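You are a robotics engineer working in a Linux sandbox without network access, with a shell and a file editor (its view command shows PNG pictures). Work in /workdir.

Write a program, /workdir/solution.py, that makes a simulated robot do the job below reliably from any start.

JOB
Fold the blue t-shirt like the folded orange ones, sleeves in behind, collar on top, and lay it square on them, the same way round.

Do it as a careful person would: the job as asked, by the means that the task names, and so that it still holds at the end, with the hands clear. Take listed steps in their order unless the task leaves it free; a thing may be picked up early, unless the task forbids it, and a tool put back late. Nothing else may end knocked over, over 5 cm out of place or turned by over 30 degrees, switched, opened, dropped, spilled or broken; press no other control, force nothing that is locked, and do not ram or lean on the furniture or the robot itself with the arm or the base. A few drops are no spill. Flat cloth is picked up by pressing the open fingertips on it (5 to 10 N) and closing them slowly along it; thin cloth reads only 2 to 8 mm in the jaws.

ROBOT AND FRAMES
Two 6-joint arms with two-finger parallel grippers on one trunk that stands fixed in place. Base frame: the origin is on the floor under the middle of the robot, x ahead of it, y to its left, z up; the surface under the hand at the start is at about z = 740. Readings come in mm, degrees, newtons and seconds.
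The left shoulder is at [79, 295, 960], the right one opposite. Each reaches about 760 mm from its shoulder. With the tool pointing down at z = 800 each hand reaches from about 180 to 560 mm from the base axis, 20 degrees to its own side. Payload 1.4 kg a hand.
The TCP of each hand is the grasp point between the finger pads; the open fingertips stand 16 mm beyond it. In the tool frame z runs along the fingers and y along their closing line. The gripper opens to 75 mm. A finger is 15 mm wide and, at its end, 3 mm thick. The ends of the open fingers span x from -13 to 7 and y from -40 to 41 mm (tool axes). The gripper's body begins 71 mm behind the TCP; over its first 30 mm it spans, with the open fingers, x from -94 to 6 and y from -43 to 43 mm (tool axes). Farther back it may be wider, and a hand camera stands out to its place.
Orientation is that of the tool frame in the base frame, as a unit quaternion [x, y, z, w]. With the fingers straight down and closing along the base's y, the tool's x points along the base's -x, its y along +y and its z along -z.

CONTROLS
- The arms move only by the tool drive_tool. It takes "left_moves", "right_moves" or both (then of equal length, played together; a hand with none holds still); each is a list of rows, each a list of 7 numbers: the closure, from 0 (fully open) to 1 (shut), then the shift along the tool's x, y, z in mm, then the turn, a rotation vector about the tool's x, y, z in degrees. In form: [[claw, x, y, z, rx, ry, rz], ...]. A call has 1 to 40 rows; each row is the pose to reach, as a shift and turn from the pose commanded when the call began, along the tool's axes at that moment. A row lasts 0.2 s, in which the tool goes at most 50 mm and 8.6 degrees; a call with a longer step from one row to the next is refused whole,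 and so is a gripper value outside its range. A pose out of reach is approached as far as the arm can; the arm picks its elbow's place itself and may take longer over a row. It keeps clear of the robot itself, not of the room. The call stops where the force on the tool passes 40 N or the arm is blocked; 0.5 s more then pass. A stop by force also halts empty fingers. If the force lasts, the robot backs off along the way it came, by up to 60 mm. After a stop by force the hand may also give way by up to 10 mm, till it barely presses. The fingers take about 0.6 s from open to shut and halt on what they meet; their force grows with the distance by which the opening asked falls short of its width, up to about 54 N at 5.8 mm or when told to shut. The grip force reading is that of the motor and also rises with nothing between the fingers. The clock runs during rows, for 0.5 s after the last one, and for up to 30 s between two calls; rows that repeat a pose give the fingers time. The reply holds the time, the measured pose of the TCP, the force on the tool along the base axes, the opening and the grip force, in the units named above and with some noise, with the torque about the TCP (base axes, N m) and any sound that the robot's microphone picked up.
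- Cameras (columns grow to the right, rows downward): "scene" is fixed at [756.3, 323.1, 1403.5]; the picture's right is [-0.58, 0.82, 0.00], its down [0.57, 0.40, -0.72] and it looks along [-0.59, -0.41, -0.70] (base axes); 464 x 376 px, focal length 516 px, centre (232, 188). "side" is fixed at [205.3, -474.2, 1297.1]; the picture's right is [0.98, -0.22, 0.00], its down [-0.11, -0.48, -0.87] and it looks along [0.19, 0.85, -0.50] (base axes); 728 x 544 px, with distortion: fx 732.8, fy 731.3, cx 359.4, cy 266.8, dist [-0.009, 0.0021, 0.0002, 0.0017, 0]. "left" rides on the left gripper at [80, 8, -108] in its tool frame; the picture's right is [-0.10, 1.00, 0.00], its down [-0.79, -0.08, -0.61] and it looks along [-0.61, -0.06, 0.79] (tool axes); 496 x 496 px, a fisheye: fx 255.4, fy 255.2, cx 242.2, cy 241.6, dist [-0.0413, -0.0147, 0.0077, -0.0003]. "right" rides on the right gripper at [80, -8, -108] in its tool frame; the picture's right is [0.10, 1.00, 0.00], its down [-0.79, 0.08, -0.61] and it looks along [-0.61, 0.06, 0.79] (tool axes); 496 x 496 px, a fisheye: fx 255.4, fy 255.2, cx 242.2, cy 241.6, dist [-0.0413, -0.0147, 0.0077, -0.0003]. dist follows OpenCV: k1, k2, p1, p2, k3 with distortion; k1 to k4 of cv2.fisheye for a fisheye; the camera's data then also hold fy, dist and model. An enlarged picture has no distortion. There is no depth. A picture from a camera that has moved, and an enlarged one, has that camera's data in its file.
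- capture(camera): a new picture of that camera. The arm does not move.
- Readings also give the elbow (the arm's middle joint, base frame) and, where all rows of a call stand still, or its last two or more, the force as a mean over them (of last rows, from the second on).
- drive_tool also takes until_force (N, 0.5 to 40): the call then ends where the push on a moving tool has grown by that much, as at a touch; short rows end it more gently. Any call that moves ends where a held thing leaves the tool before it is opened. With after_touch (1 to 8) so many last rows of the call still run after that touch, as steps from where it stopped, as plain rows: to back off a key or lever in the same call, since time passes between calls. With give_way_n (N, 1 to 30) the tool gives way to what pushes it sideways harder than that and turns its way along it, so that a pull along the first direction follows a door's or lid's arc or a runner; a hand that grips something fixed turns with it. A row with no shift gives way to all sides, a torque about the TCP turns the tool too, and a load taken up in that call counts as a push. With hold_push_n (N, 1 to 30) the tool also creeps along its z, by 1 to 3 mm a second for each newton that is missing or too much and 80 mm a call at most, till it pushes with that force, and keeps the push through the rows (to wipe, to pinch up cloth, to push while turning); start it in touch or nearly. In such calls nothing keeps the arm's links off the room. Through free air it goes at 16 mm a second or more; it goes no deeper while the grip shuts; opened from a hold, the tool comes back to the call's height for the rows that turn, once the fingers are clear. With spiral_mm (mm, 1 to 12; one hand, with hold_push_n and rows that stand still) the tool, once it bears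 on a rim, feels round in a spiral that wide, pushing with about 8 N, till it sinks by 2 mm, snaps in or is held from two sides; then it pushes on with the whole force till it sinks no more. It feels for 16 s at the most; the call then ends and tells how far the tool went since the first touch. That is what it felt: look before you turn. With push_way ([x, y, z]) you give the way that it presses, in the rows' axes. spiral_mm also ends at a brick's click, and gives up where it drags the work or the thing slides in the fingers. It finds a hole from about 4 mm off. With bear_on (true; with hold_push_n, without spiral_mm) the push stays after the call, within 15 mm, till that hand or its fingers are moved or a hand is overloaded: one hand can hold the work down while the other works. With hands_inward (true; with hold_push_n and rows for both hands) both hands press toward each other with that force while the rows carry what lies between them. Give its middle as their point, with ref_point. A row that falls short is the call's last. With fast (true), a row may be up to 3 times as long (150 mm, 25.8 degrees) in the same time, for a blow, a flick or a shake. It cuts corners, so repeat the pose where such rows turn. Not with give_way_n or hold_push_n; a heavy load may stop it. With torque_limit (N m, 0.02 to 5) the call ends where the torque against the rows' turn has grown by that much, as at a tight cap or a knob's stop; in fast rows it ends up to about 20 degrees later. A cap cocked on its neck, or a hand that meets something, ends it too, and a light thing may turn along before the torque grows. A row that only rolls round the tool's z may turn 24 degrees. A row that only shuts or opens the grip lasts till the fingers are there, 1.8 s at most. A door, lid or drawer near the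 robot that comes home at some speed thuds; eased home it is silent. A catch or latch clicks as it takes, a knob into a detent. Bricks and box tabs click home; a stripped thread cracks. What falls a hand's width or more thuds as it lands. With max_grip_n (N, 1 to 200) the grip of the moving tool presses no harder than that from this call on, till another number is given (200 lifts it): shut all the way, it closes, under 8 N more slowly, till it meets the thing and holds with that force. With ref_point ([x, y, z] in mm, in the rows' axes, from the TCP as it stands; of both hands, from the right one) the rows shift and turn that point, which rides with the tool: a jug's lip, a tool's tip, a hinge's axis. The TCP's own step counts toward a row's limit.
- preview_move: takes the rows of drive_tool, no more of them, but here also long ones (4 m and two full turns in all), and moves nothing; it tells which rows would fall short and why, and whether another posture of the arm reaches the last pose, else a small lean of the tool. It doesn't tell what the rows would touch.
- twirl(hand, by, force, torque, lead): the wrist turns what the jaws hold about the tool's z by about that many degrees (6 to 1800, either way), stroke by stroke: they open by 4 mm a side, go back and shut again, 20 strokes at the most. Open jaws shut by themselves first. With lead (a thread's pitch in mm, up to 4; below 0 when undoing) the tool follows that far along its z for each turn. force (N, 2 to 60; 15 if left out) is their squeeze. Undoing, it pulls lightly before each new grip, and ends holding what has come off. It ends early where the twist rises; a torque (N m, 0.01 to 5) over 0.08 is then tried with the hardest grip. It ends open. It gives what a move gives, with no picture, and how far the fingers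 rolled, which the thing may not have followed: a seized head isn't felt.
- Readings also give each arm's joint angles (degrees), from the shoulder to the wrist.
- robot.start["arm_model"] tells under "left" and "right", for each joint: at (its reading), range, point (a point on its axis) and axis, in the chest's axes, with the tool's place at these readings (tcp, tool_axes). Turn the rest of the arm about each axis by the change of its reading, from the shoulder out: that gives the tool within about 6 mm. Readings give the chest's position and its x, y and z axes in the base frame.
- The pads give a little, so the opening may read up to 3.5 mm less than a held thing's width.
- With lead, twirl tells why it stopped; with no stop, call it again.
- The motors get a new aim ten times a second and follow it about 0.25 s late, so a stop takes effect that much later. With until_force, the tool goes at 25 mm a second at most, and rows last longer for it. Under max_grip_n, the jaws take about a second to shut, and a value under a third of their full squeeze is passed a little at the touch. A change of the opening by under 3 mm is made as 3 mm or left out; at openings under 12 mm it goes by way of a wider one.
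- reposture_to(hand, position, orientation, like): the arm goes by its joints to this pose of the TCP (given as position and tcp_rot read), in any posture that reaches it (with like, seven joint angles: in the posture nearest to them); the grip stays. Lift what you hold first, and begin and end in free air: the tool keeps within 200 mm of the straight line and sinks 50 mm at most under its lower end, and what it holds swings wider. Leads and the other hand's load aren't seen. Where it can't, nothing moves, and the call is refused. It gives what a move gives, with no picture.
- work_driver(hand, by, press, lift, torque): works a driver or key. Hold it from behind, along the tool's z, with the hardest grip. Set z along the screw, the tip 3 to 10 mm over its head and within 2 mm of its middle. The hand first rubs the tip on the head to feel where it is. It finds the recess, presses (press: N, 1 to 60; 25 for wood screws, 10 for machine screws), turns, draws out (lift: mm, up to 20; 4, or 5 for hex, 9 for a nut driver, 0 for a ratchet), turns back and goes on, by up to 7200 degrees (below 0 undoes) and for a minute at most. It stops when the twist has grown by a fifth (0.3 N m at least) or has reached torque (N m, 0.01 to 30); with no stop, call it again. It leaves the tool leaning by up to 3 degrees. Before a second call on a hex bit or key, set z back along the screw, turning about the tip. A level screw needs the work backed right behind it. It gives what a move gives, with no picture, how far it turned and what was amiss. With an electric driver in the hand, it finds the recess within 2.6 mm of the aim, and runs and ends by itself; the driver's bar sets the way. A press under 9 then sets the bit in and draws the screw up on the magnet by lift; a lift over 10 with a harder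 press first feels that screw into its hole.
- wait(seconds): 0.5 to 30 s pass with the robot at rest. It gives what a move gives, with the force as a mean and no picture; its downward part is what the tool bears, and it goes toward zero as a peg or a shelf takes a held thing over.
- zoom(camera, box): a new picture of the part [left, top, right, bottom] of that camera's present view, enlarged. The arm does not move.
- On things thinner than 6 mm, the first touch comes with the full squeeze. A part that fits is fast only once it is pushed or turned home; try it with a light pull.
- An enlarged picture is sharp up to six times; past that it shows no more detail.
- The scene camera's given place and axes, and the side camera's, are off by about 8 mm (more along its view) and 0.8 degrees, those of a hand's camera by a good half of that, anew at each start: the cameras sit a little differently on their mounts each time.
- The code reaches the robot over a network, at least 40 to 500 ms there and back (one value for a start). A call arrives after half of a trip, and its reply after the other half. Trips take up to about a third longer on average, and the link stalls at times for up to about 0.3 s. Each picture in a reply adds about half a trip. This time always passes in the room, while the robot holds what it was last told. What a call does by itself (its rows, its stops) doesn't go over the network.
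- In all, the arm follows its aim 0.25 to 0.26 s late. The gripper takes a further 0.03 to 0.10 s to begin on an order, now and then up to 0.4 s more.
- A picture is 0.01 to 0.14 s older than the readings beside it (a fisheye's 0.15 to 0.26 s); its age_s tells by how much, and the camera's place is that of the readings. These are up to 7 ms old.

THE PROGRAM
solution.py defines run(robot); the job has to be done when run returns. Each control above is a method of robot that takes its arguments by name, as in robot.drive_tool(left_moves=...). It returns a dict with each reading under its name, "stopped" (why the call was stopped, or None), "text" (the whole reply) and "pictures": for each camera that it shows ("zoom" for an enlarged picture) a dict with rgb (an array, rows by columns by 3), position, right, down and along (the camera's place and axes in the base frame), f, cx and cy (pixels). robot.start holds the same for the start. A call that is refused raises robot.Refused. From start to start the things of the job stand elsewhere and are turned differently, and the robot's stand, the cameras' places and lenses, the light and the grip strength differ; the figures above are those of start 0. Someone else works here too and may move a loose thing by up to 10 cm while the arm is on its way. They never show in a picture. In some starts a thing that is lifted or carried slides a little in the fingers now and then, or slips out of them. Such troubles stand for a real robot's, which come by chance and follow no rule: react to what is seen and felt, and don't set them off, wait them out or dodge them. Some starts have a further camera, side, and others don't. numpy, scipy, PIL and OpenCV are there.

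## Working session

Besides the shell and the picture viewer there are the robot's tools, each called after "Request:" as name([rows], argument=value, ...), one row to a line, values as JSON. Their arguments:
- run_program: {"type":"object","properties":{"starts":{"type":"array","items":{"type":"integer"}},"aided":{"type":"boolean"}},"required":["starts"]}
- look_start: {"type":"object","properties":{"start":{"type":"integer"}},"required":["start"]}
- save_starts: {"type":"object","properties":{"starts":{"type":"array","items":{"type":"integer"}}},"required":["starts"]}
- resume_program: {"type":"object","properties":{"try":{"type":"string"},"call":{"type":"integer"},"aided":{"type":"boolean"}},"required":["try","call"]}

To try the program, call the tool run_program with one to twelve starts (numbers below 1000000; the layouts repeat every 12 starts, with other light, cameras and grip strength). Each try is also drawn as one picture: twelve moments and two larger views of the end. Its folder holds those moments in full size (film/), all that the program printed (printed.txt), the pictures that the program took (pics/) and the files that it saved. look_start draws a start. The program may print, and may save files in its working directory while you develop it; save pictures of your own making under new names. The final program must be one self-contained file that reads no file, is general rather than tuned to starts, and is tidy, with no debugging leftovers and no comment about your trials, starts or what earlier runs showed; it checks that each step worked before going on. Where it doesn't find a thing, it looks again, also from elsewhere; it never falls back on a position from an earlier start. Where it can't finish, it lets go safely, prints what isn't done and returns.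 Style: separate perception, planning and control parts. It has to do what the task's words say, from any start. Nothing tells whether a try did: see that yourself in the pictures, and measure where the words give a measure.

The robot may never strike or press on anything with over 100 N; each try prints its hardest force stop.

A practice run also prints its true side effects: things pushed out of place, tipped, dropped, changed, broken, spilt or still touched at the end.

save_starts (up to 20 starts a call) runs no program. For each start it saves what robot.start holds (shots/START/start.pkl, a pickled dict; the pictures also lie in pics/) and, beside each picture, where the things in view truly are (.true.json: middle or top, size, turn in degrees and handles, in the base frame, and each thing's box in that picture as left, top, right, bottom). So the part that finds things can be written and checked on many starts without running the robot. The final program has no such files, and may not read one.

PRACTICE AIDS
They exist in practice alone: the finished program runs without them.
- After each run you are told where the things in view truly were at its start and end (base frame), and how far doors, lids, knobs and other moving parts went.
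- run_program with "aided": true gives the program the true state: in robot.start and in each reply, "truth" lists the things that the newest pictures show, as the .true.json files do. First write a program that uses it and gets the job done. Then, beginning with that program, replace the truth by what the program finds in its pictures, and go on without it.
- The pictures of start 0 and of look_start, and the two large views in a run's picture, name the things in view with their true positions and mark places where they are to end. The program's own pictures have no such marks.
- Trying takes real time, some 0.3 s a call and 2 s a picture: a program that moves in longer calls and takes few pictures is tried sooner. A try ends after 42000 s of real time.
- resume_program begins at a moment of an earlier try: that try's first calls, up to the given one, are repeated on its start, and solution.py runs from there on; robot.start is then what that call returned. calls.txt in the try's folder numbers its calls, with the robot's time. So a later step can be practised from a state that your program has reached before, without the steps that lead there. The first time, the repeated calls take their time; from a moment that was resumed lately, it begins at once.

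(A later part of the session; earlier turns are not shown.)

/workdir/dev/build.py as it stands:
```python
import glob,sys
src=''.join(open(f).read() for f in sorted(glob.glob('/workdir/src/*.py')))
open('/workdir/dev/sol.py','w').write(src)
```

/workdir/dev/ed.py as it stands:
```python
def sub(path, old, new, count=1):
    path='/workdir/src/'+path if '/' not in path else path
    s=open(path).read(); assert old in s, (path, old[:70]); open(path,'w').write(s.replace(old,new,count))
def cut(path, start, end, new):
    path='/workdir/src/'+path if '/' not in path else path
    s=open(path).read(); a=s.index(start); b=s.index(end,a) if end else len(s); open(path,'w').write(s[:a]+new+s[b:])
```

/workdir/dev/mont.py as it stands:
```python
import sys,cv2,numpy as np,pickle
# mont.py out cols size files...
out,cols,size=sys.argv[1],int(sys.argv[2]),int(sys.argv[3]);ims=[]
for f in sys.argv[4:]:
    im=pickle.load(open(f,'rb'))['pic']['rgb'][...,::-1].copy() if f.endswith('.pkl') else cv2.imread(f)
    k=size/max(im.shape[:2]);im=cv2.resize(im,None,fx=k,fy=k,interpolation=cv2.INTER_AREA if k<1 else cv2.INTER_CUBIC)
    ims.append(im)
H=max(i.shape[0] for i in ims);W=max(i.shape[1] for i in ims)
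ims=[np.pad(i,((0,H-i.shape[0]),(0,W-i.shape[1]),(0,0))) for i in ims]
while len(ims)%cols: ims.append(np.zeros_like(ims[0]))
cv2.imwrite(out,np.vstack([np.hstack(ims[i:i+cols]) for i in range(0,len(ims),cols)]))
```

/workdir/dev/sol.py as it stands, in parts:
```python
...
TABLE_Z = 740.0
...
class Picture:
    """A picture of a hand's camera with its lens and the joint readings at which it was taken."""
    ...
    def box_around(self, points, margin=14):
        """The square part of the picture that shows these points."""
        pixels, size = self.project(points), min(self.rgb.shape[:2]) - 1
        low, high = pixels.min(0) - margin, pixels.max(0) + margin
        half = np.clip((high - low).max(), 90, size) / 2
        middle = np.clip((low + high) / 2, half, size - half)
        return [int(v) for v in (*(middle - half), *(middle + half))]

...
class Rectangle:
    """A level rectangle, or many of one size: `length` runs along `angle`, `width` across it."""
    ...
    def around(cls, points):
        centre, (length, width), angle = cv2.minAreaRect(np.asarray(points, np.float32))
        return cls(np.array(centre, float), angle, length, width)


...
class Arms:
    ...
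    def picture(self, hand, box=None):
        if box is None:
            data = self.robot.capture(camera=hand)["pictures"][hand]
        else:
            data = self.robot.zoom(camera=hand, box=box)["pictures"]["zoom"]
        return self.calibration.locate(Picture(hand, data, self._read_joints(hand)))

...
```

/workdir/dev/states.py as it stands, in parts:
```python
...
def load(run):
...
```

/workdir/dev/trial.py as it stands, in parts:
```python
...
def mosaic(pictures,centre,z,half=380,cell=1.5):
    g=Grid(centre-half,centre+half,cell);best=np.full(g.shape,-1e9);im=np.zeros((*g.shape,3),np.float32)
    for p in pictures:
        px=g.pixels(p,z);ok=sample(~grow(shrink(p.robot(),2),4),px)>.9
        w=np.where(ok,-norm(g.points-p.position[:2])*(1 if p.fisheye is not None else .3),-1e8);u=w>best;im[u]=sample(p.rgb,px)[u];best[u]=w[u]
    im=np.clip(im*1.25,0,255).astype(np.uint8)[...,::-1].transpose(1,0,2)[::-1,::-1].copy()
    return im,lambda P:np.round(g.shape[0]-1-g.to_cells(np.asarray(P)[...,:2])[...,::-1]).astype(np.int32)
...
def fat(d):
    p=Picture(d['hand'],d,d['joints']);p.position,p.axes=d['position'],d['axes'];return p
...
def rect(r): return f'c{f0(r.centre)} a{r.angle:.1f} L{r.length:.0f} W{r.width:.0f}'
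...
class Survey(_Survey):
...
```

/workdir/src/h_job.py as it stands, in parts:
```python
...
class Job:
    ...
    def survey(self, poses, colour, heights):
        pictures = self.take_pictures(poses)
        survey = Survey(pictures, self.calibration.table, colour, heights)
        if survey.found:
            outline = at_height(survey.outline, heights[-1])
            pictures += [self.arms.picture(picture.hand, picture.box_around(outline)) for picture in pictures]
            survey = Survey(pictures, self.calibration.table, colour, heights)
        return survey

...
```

View /tmp/m.png

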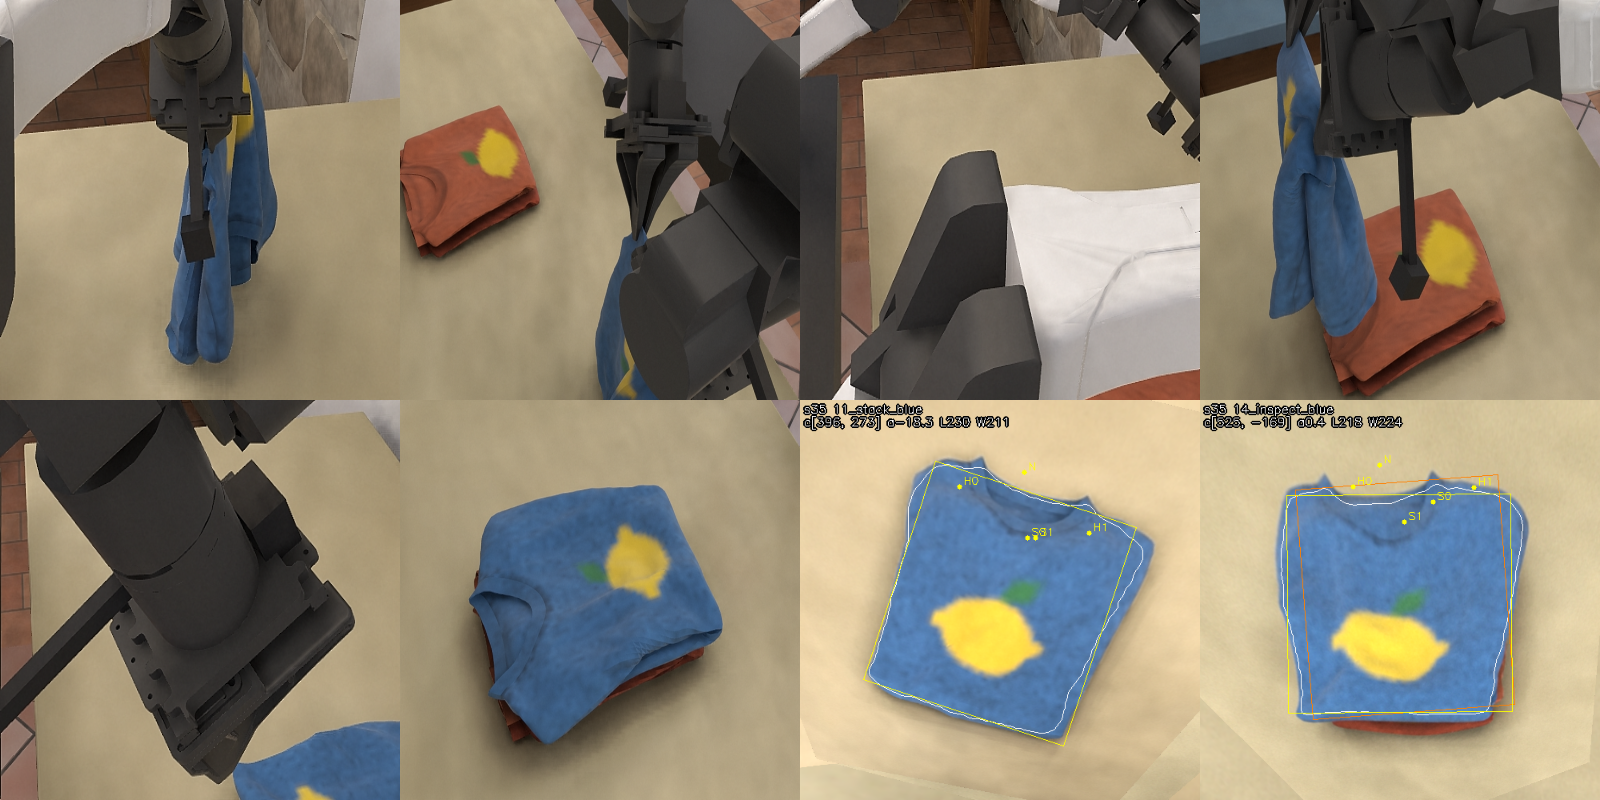

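```bash
cd /workdir; cat > /tmp/o.py <<'E'
import sys;sys.path.insert(0,'/workdir/dev')
from trial import *
ims=[]
for f,col in [(sys.argv[i],Picture.blue if 'blue' in sys.argv[i] else Picture.orange) for i in range(1,len(sys.argv))]:
    L=pickle.load(open(f,'rb'));P=[fat(p) for p in L['pictures']];S=Survey(P,L['table'],col,L['heights'])
    im,T=mosaic(P,S.centre,TABLE_Z+L['heights'][-1],160,.5)
    for p,c in zip(P,[(0,0,255),(0,255,0),(255,0,255),(0,255,255)]):
        s=Survey([p],L['table'],col,L['heights'][-1:]);cv2.polylines(im,[T(s.outline)],True,c,1);print(p.hand,p.fisheye is None,p.position,rect(Rectangle.around(s.outline)))
    ims.append(im)
cv2.imwrite('/tmp/m.png',np.hstack(ims))
E
python3 /tmp/o.py runs/028_start35/look_14_inspect_blue.pkl runs/028_start35/look_13_stack_orange.pkl runs/028_start35/look_11_stack_blue.pkl
```

```text
right False [ 201.1 -271.7 1145.2] c[527, -171] a0.1 L235 W243
right True [ 201.1 -271.7 1145.2] c[530, -171] a0.0 L243 W249
right False [ 201.4 -271.6 1143.7] c[526, -175] a4.3 L242 W203
right True [ 201.4 -271.6 1143.7] c[528, -175] a5.2 L245 W204
left False [ 157.7  298.3 1176.1] c[397, 271] a70.0 L247 W246
right False [ 144.2 -249.5 1167.9] c[397, 276] a70.1 L262 W247
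left True [ 157.7  298.3 1176.1] c[399, 269] a70.8 L247 W250
right True [ 144.2 -249.5 1167.9] c[399, 278] a69.4 L265 W255
```

View /tmp/m.png

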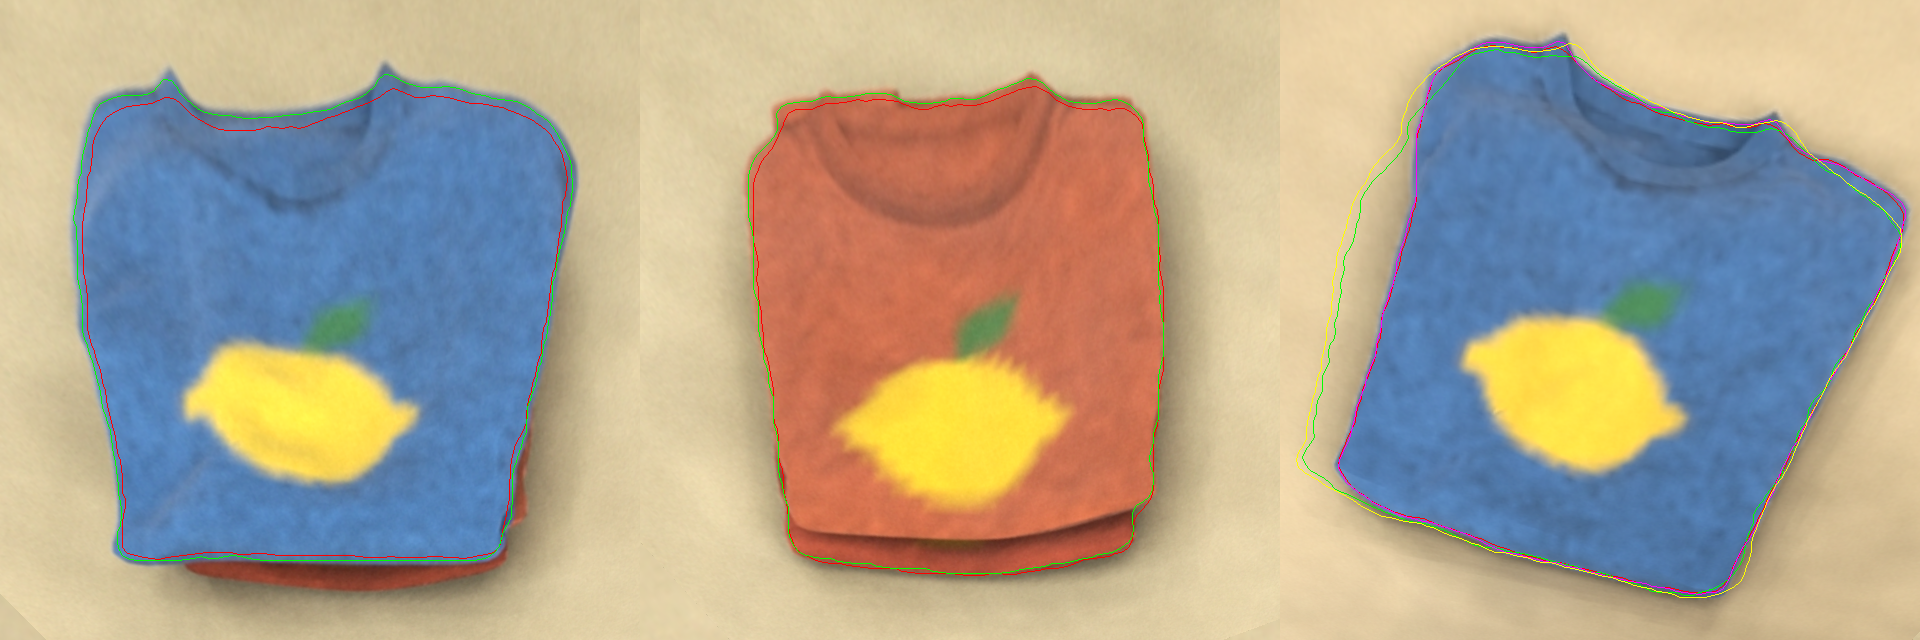

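```bash
cd /workdir; cd dev; python3 - <<'E'
from ed import *
sub('h_job.py','''            pictures += [self.arms.picture(picture.hand, picture.box_around(outline)) for picture in pictures]''','''            pictures = [self.arms.picture(picture.hand, picture.box_around(outline)) for picture in pictures]''')
E
cat > seq.py <<'E'
import sys,glob,cv2,numpy as np
# seq.py size cols from run... : one row of top views per run
size,cols,k=map(int,sys.argv[1:4]);rows=[]
for run in sys.argv[4:]:
    ims=[cv2.resize(cv2.imread(f),(size,size),interpolation=cv2.INTER_AREA) for f in sorted(glob.glob(f'/workdir/runs/{run}/top_*blue*'))[k:]]
    if len(sys.argv)>5: ims=ims[:cols]
    while len(ims)%cols or not ims: ims.append(np.zeros((size,size,3),np.uint8))
    rows+=[np.hstack(ims[i:i+cols]) for i in range(0,len(ims),cols)]
cv2.imwrite('/tmp/m.png',np.vstack(rows))
E
cd ..; python3 dev/build.py; python3 dev/seq.py 250 8 0 018_start{24,25,26,27,30}
```

```text
(no output)
```

View /tmp/m.png

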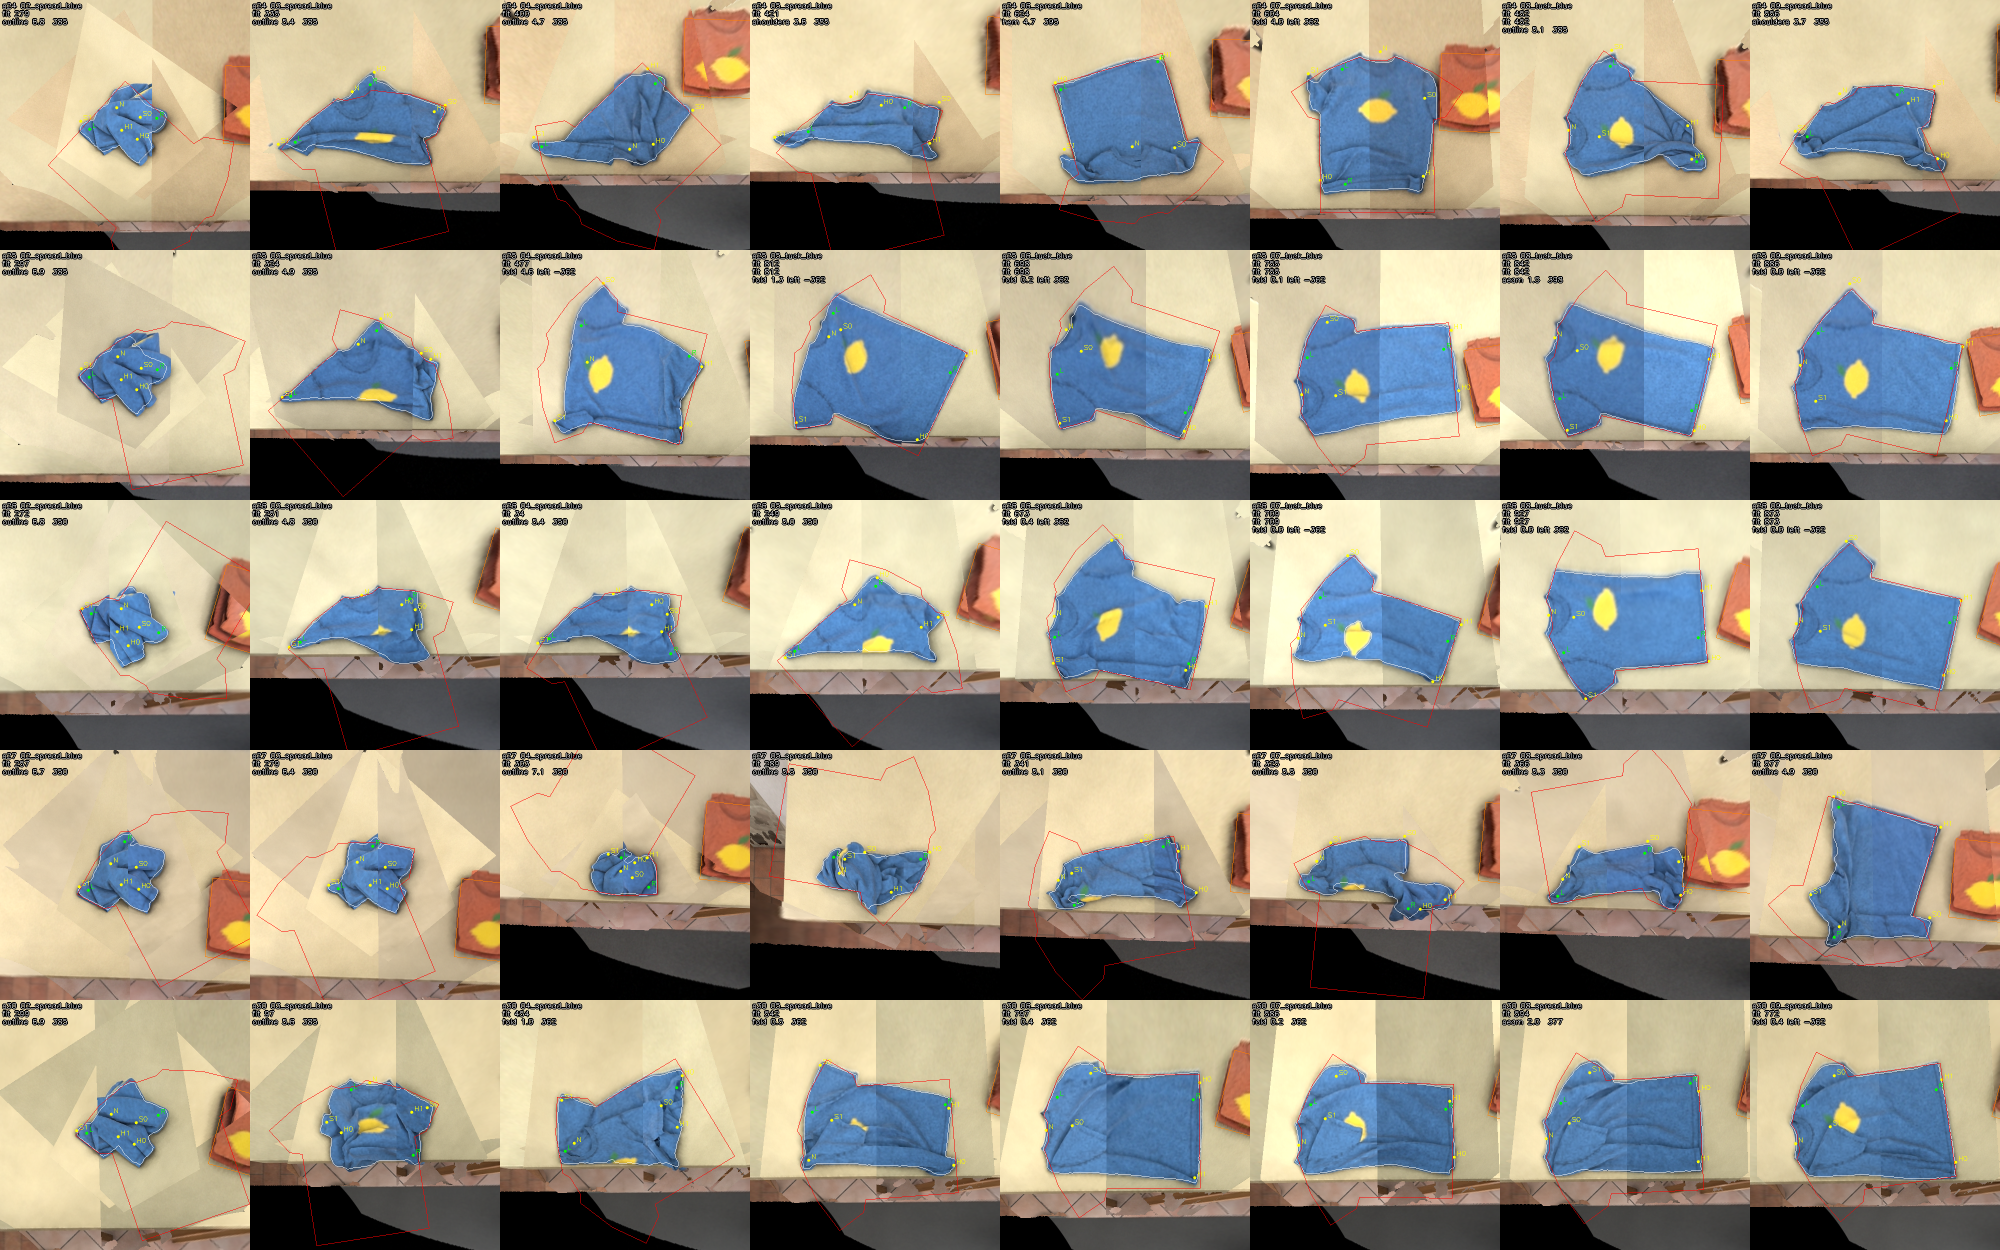

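```bash
cd /workdir; python3 dev/seq.py 250 8 0 018_start{31,33,34,35}; cp /tmp/m.png /tmp/m1.png;  python3 dev/seq.py 250 8 8 018_start{24,27,30,33}; python3 -c "
import cv2,numpy as np
cv2.imwrite('/tmp/m.png',np.vstack([cv2.imread('/tmp/m1.png'),cv2.imread('/tmp/m.png')]))"
```

```text
(no output)
```

View /tmp/m.png

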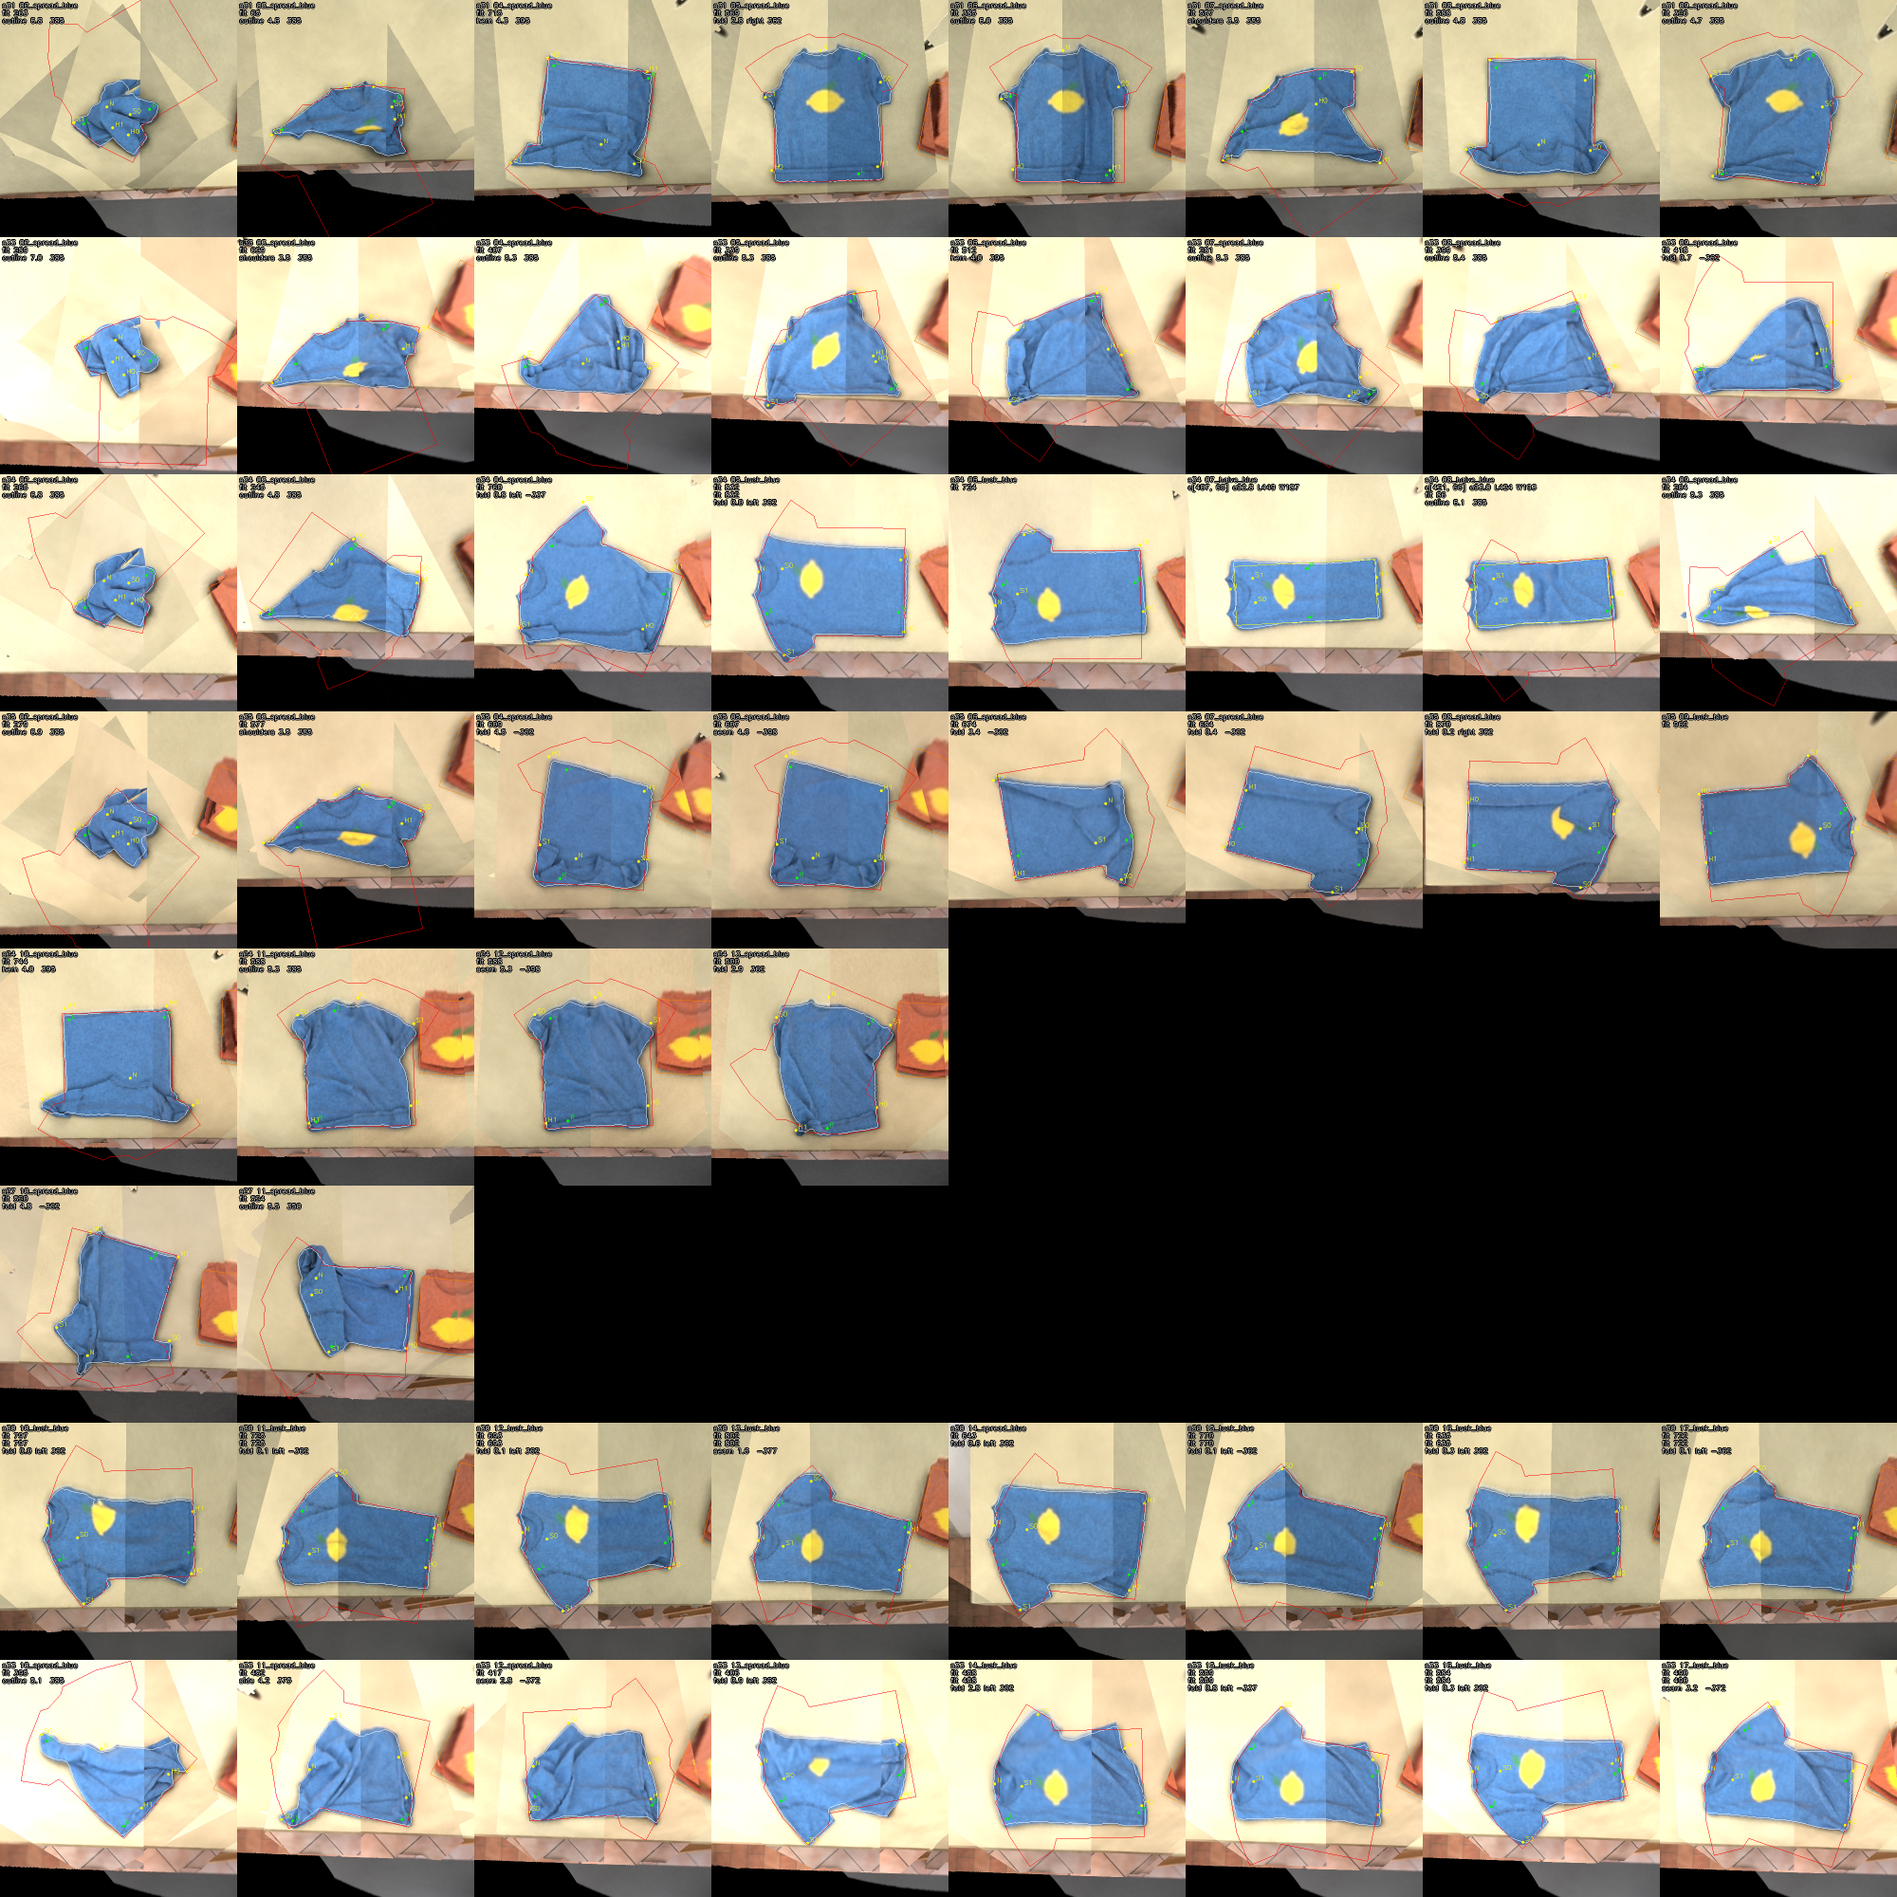

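```bash
cd /workdir
python3 dev/mont.py /tmp/m.png 4 480 runs/018_start30/top_{10,11,12,13}*blue.png runs/018_start26/top_{06,07,08,09}*blue.png; grep -h "HOLD\|pinch\|flaws\|taut" runs/018_start30/log.txt | cut -c1-170 | sed -n 20,36p
```

```text
>> pinch ('l', [474, 238, -83, 0], 'err', [-4, 0, -2], 3.6) ('r', [522, -163, 97, 0], 'err', [-4, 0, -5], 3.3)
>> PRINT flaws [0.9 1.4 0.3 0.6 0.2 0. ] 54 111
>> HOLD fold 0.0 rank 0 gap 409 slack False lay [320, -60] -5.0 362 0.8 left | first [('fold', 0.0), ('seam', 1.5), ('seam', 1.7), ('seam', 1.8), ('side', 4.6)]
>> pinch ('l', [397, 204, -87, 0], 'err', [-3, 0, -1], 4.2) ('r', [421, -204, 93, 0], 'err', [-9, 1, -2], 3.3)
>> PRINT flaws [0.5 1.6 1.3 0.6 0.3 0.1] 49 128
>> HOLD fold 0.1 rank 0 gap 406 slack False lay [560, 0] 0.0 -362 1.4 left | first [('fold', 0.1), ('seam', 1.6), ('seam', 1.6), ('seam', 1.6), ('side', 4.8)]
>> pinch ('l', [515, 111, -103, 0], 'err', [-4, 3, -2], 3.9) ('r', [425, -284, 77, 0], 'err', [-2, 1, -3], 4.5)
>> PRINT flaws [1.  2.  1.6 0.7 0.5 0.1] 38 134
>> HOLD fold 0.1 rank 0 gap 408 slack False lay [320, -60] -5.0 362 0.8 left | first [('fold', 0.1), ('seam', 1.6), ('seam', 1.8), ('seam', 1.8), ('side', 4.5)]
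>> pinch ('l', [360, 185, -78, 0], 'err', [-2, -1, 0], 5.1) ('r', [442, -214, 102, 0], 'err', [-8, -1, -2], 2.7)
>> PRINT flaws [0.3 1.5 2.  0.8 0.3 0.1] 52 141
>> HOLD seam 1.6 rank 1 gap 405 slack True lay [560, 140] -5.0 -377 0.0 None | first [('seam', 1.6), ('seam', 1.6), ('seam', 1.6), ('fold', 0.1), ('outline', 5.1)]
>> pinch ('l', [549, 99, 80, 0], 'err', [-4, 1, -2], 3.3) ('r', [479, -300, 80, 0], 'err', [-12, 2, -4], 3.9)
>> taut 401 -> 442
>> HOLD fold 0.6 rank 0 gap 400 slack False lay [340, -60] -10.0 362 0.7 left | first [('fold', 0.6), ('seam', 2.1), ('fold', 1.8), ('seam', 3.0), ('seam', 3.0)]
>> pinch ('l', [366, 350, -94, 0], 'err', [-2, -1, 0], 3.6) ('r', [335, -49, 86, 0], 'err', [-2, -1, -2], 5.1)
>> PRINT flaws [0.5 0.3 1.9 0.7 0.2 0.1] 85 138
```

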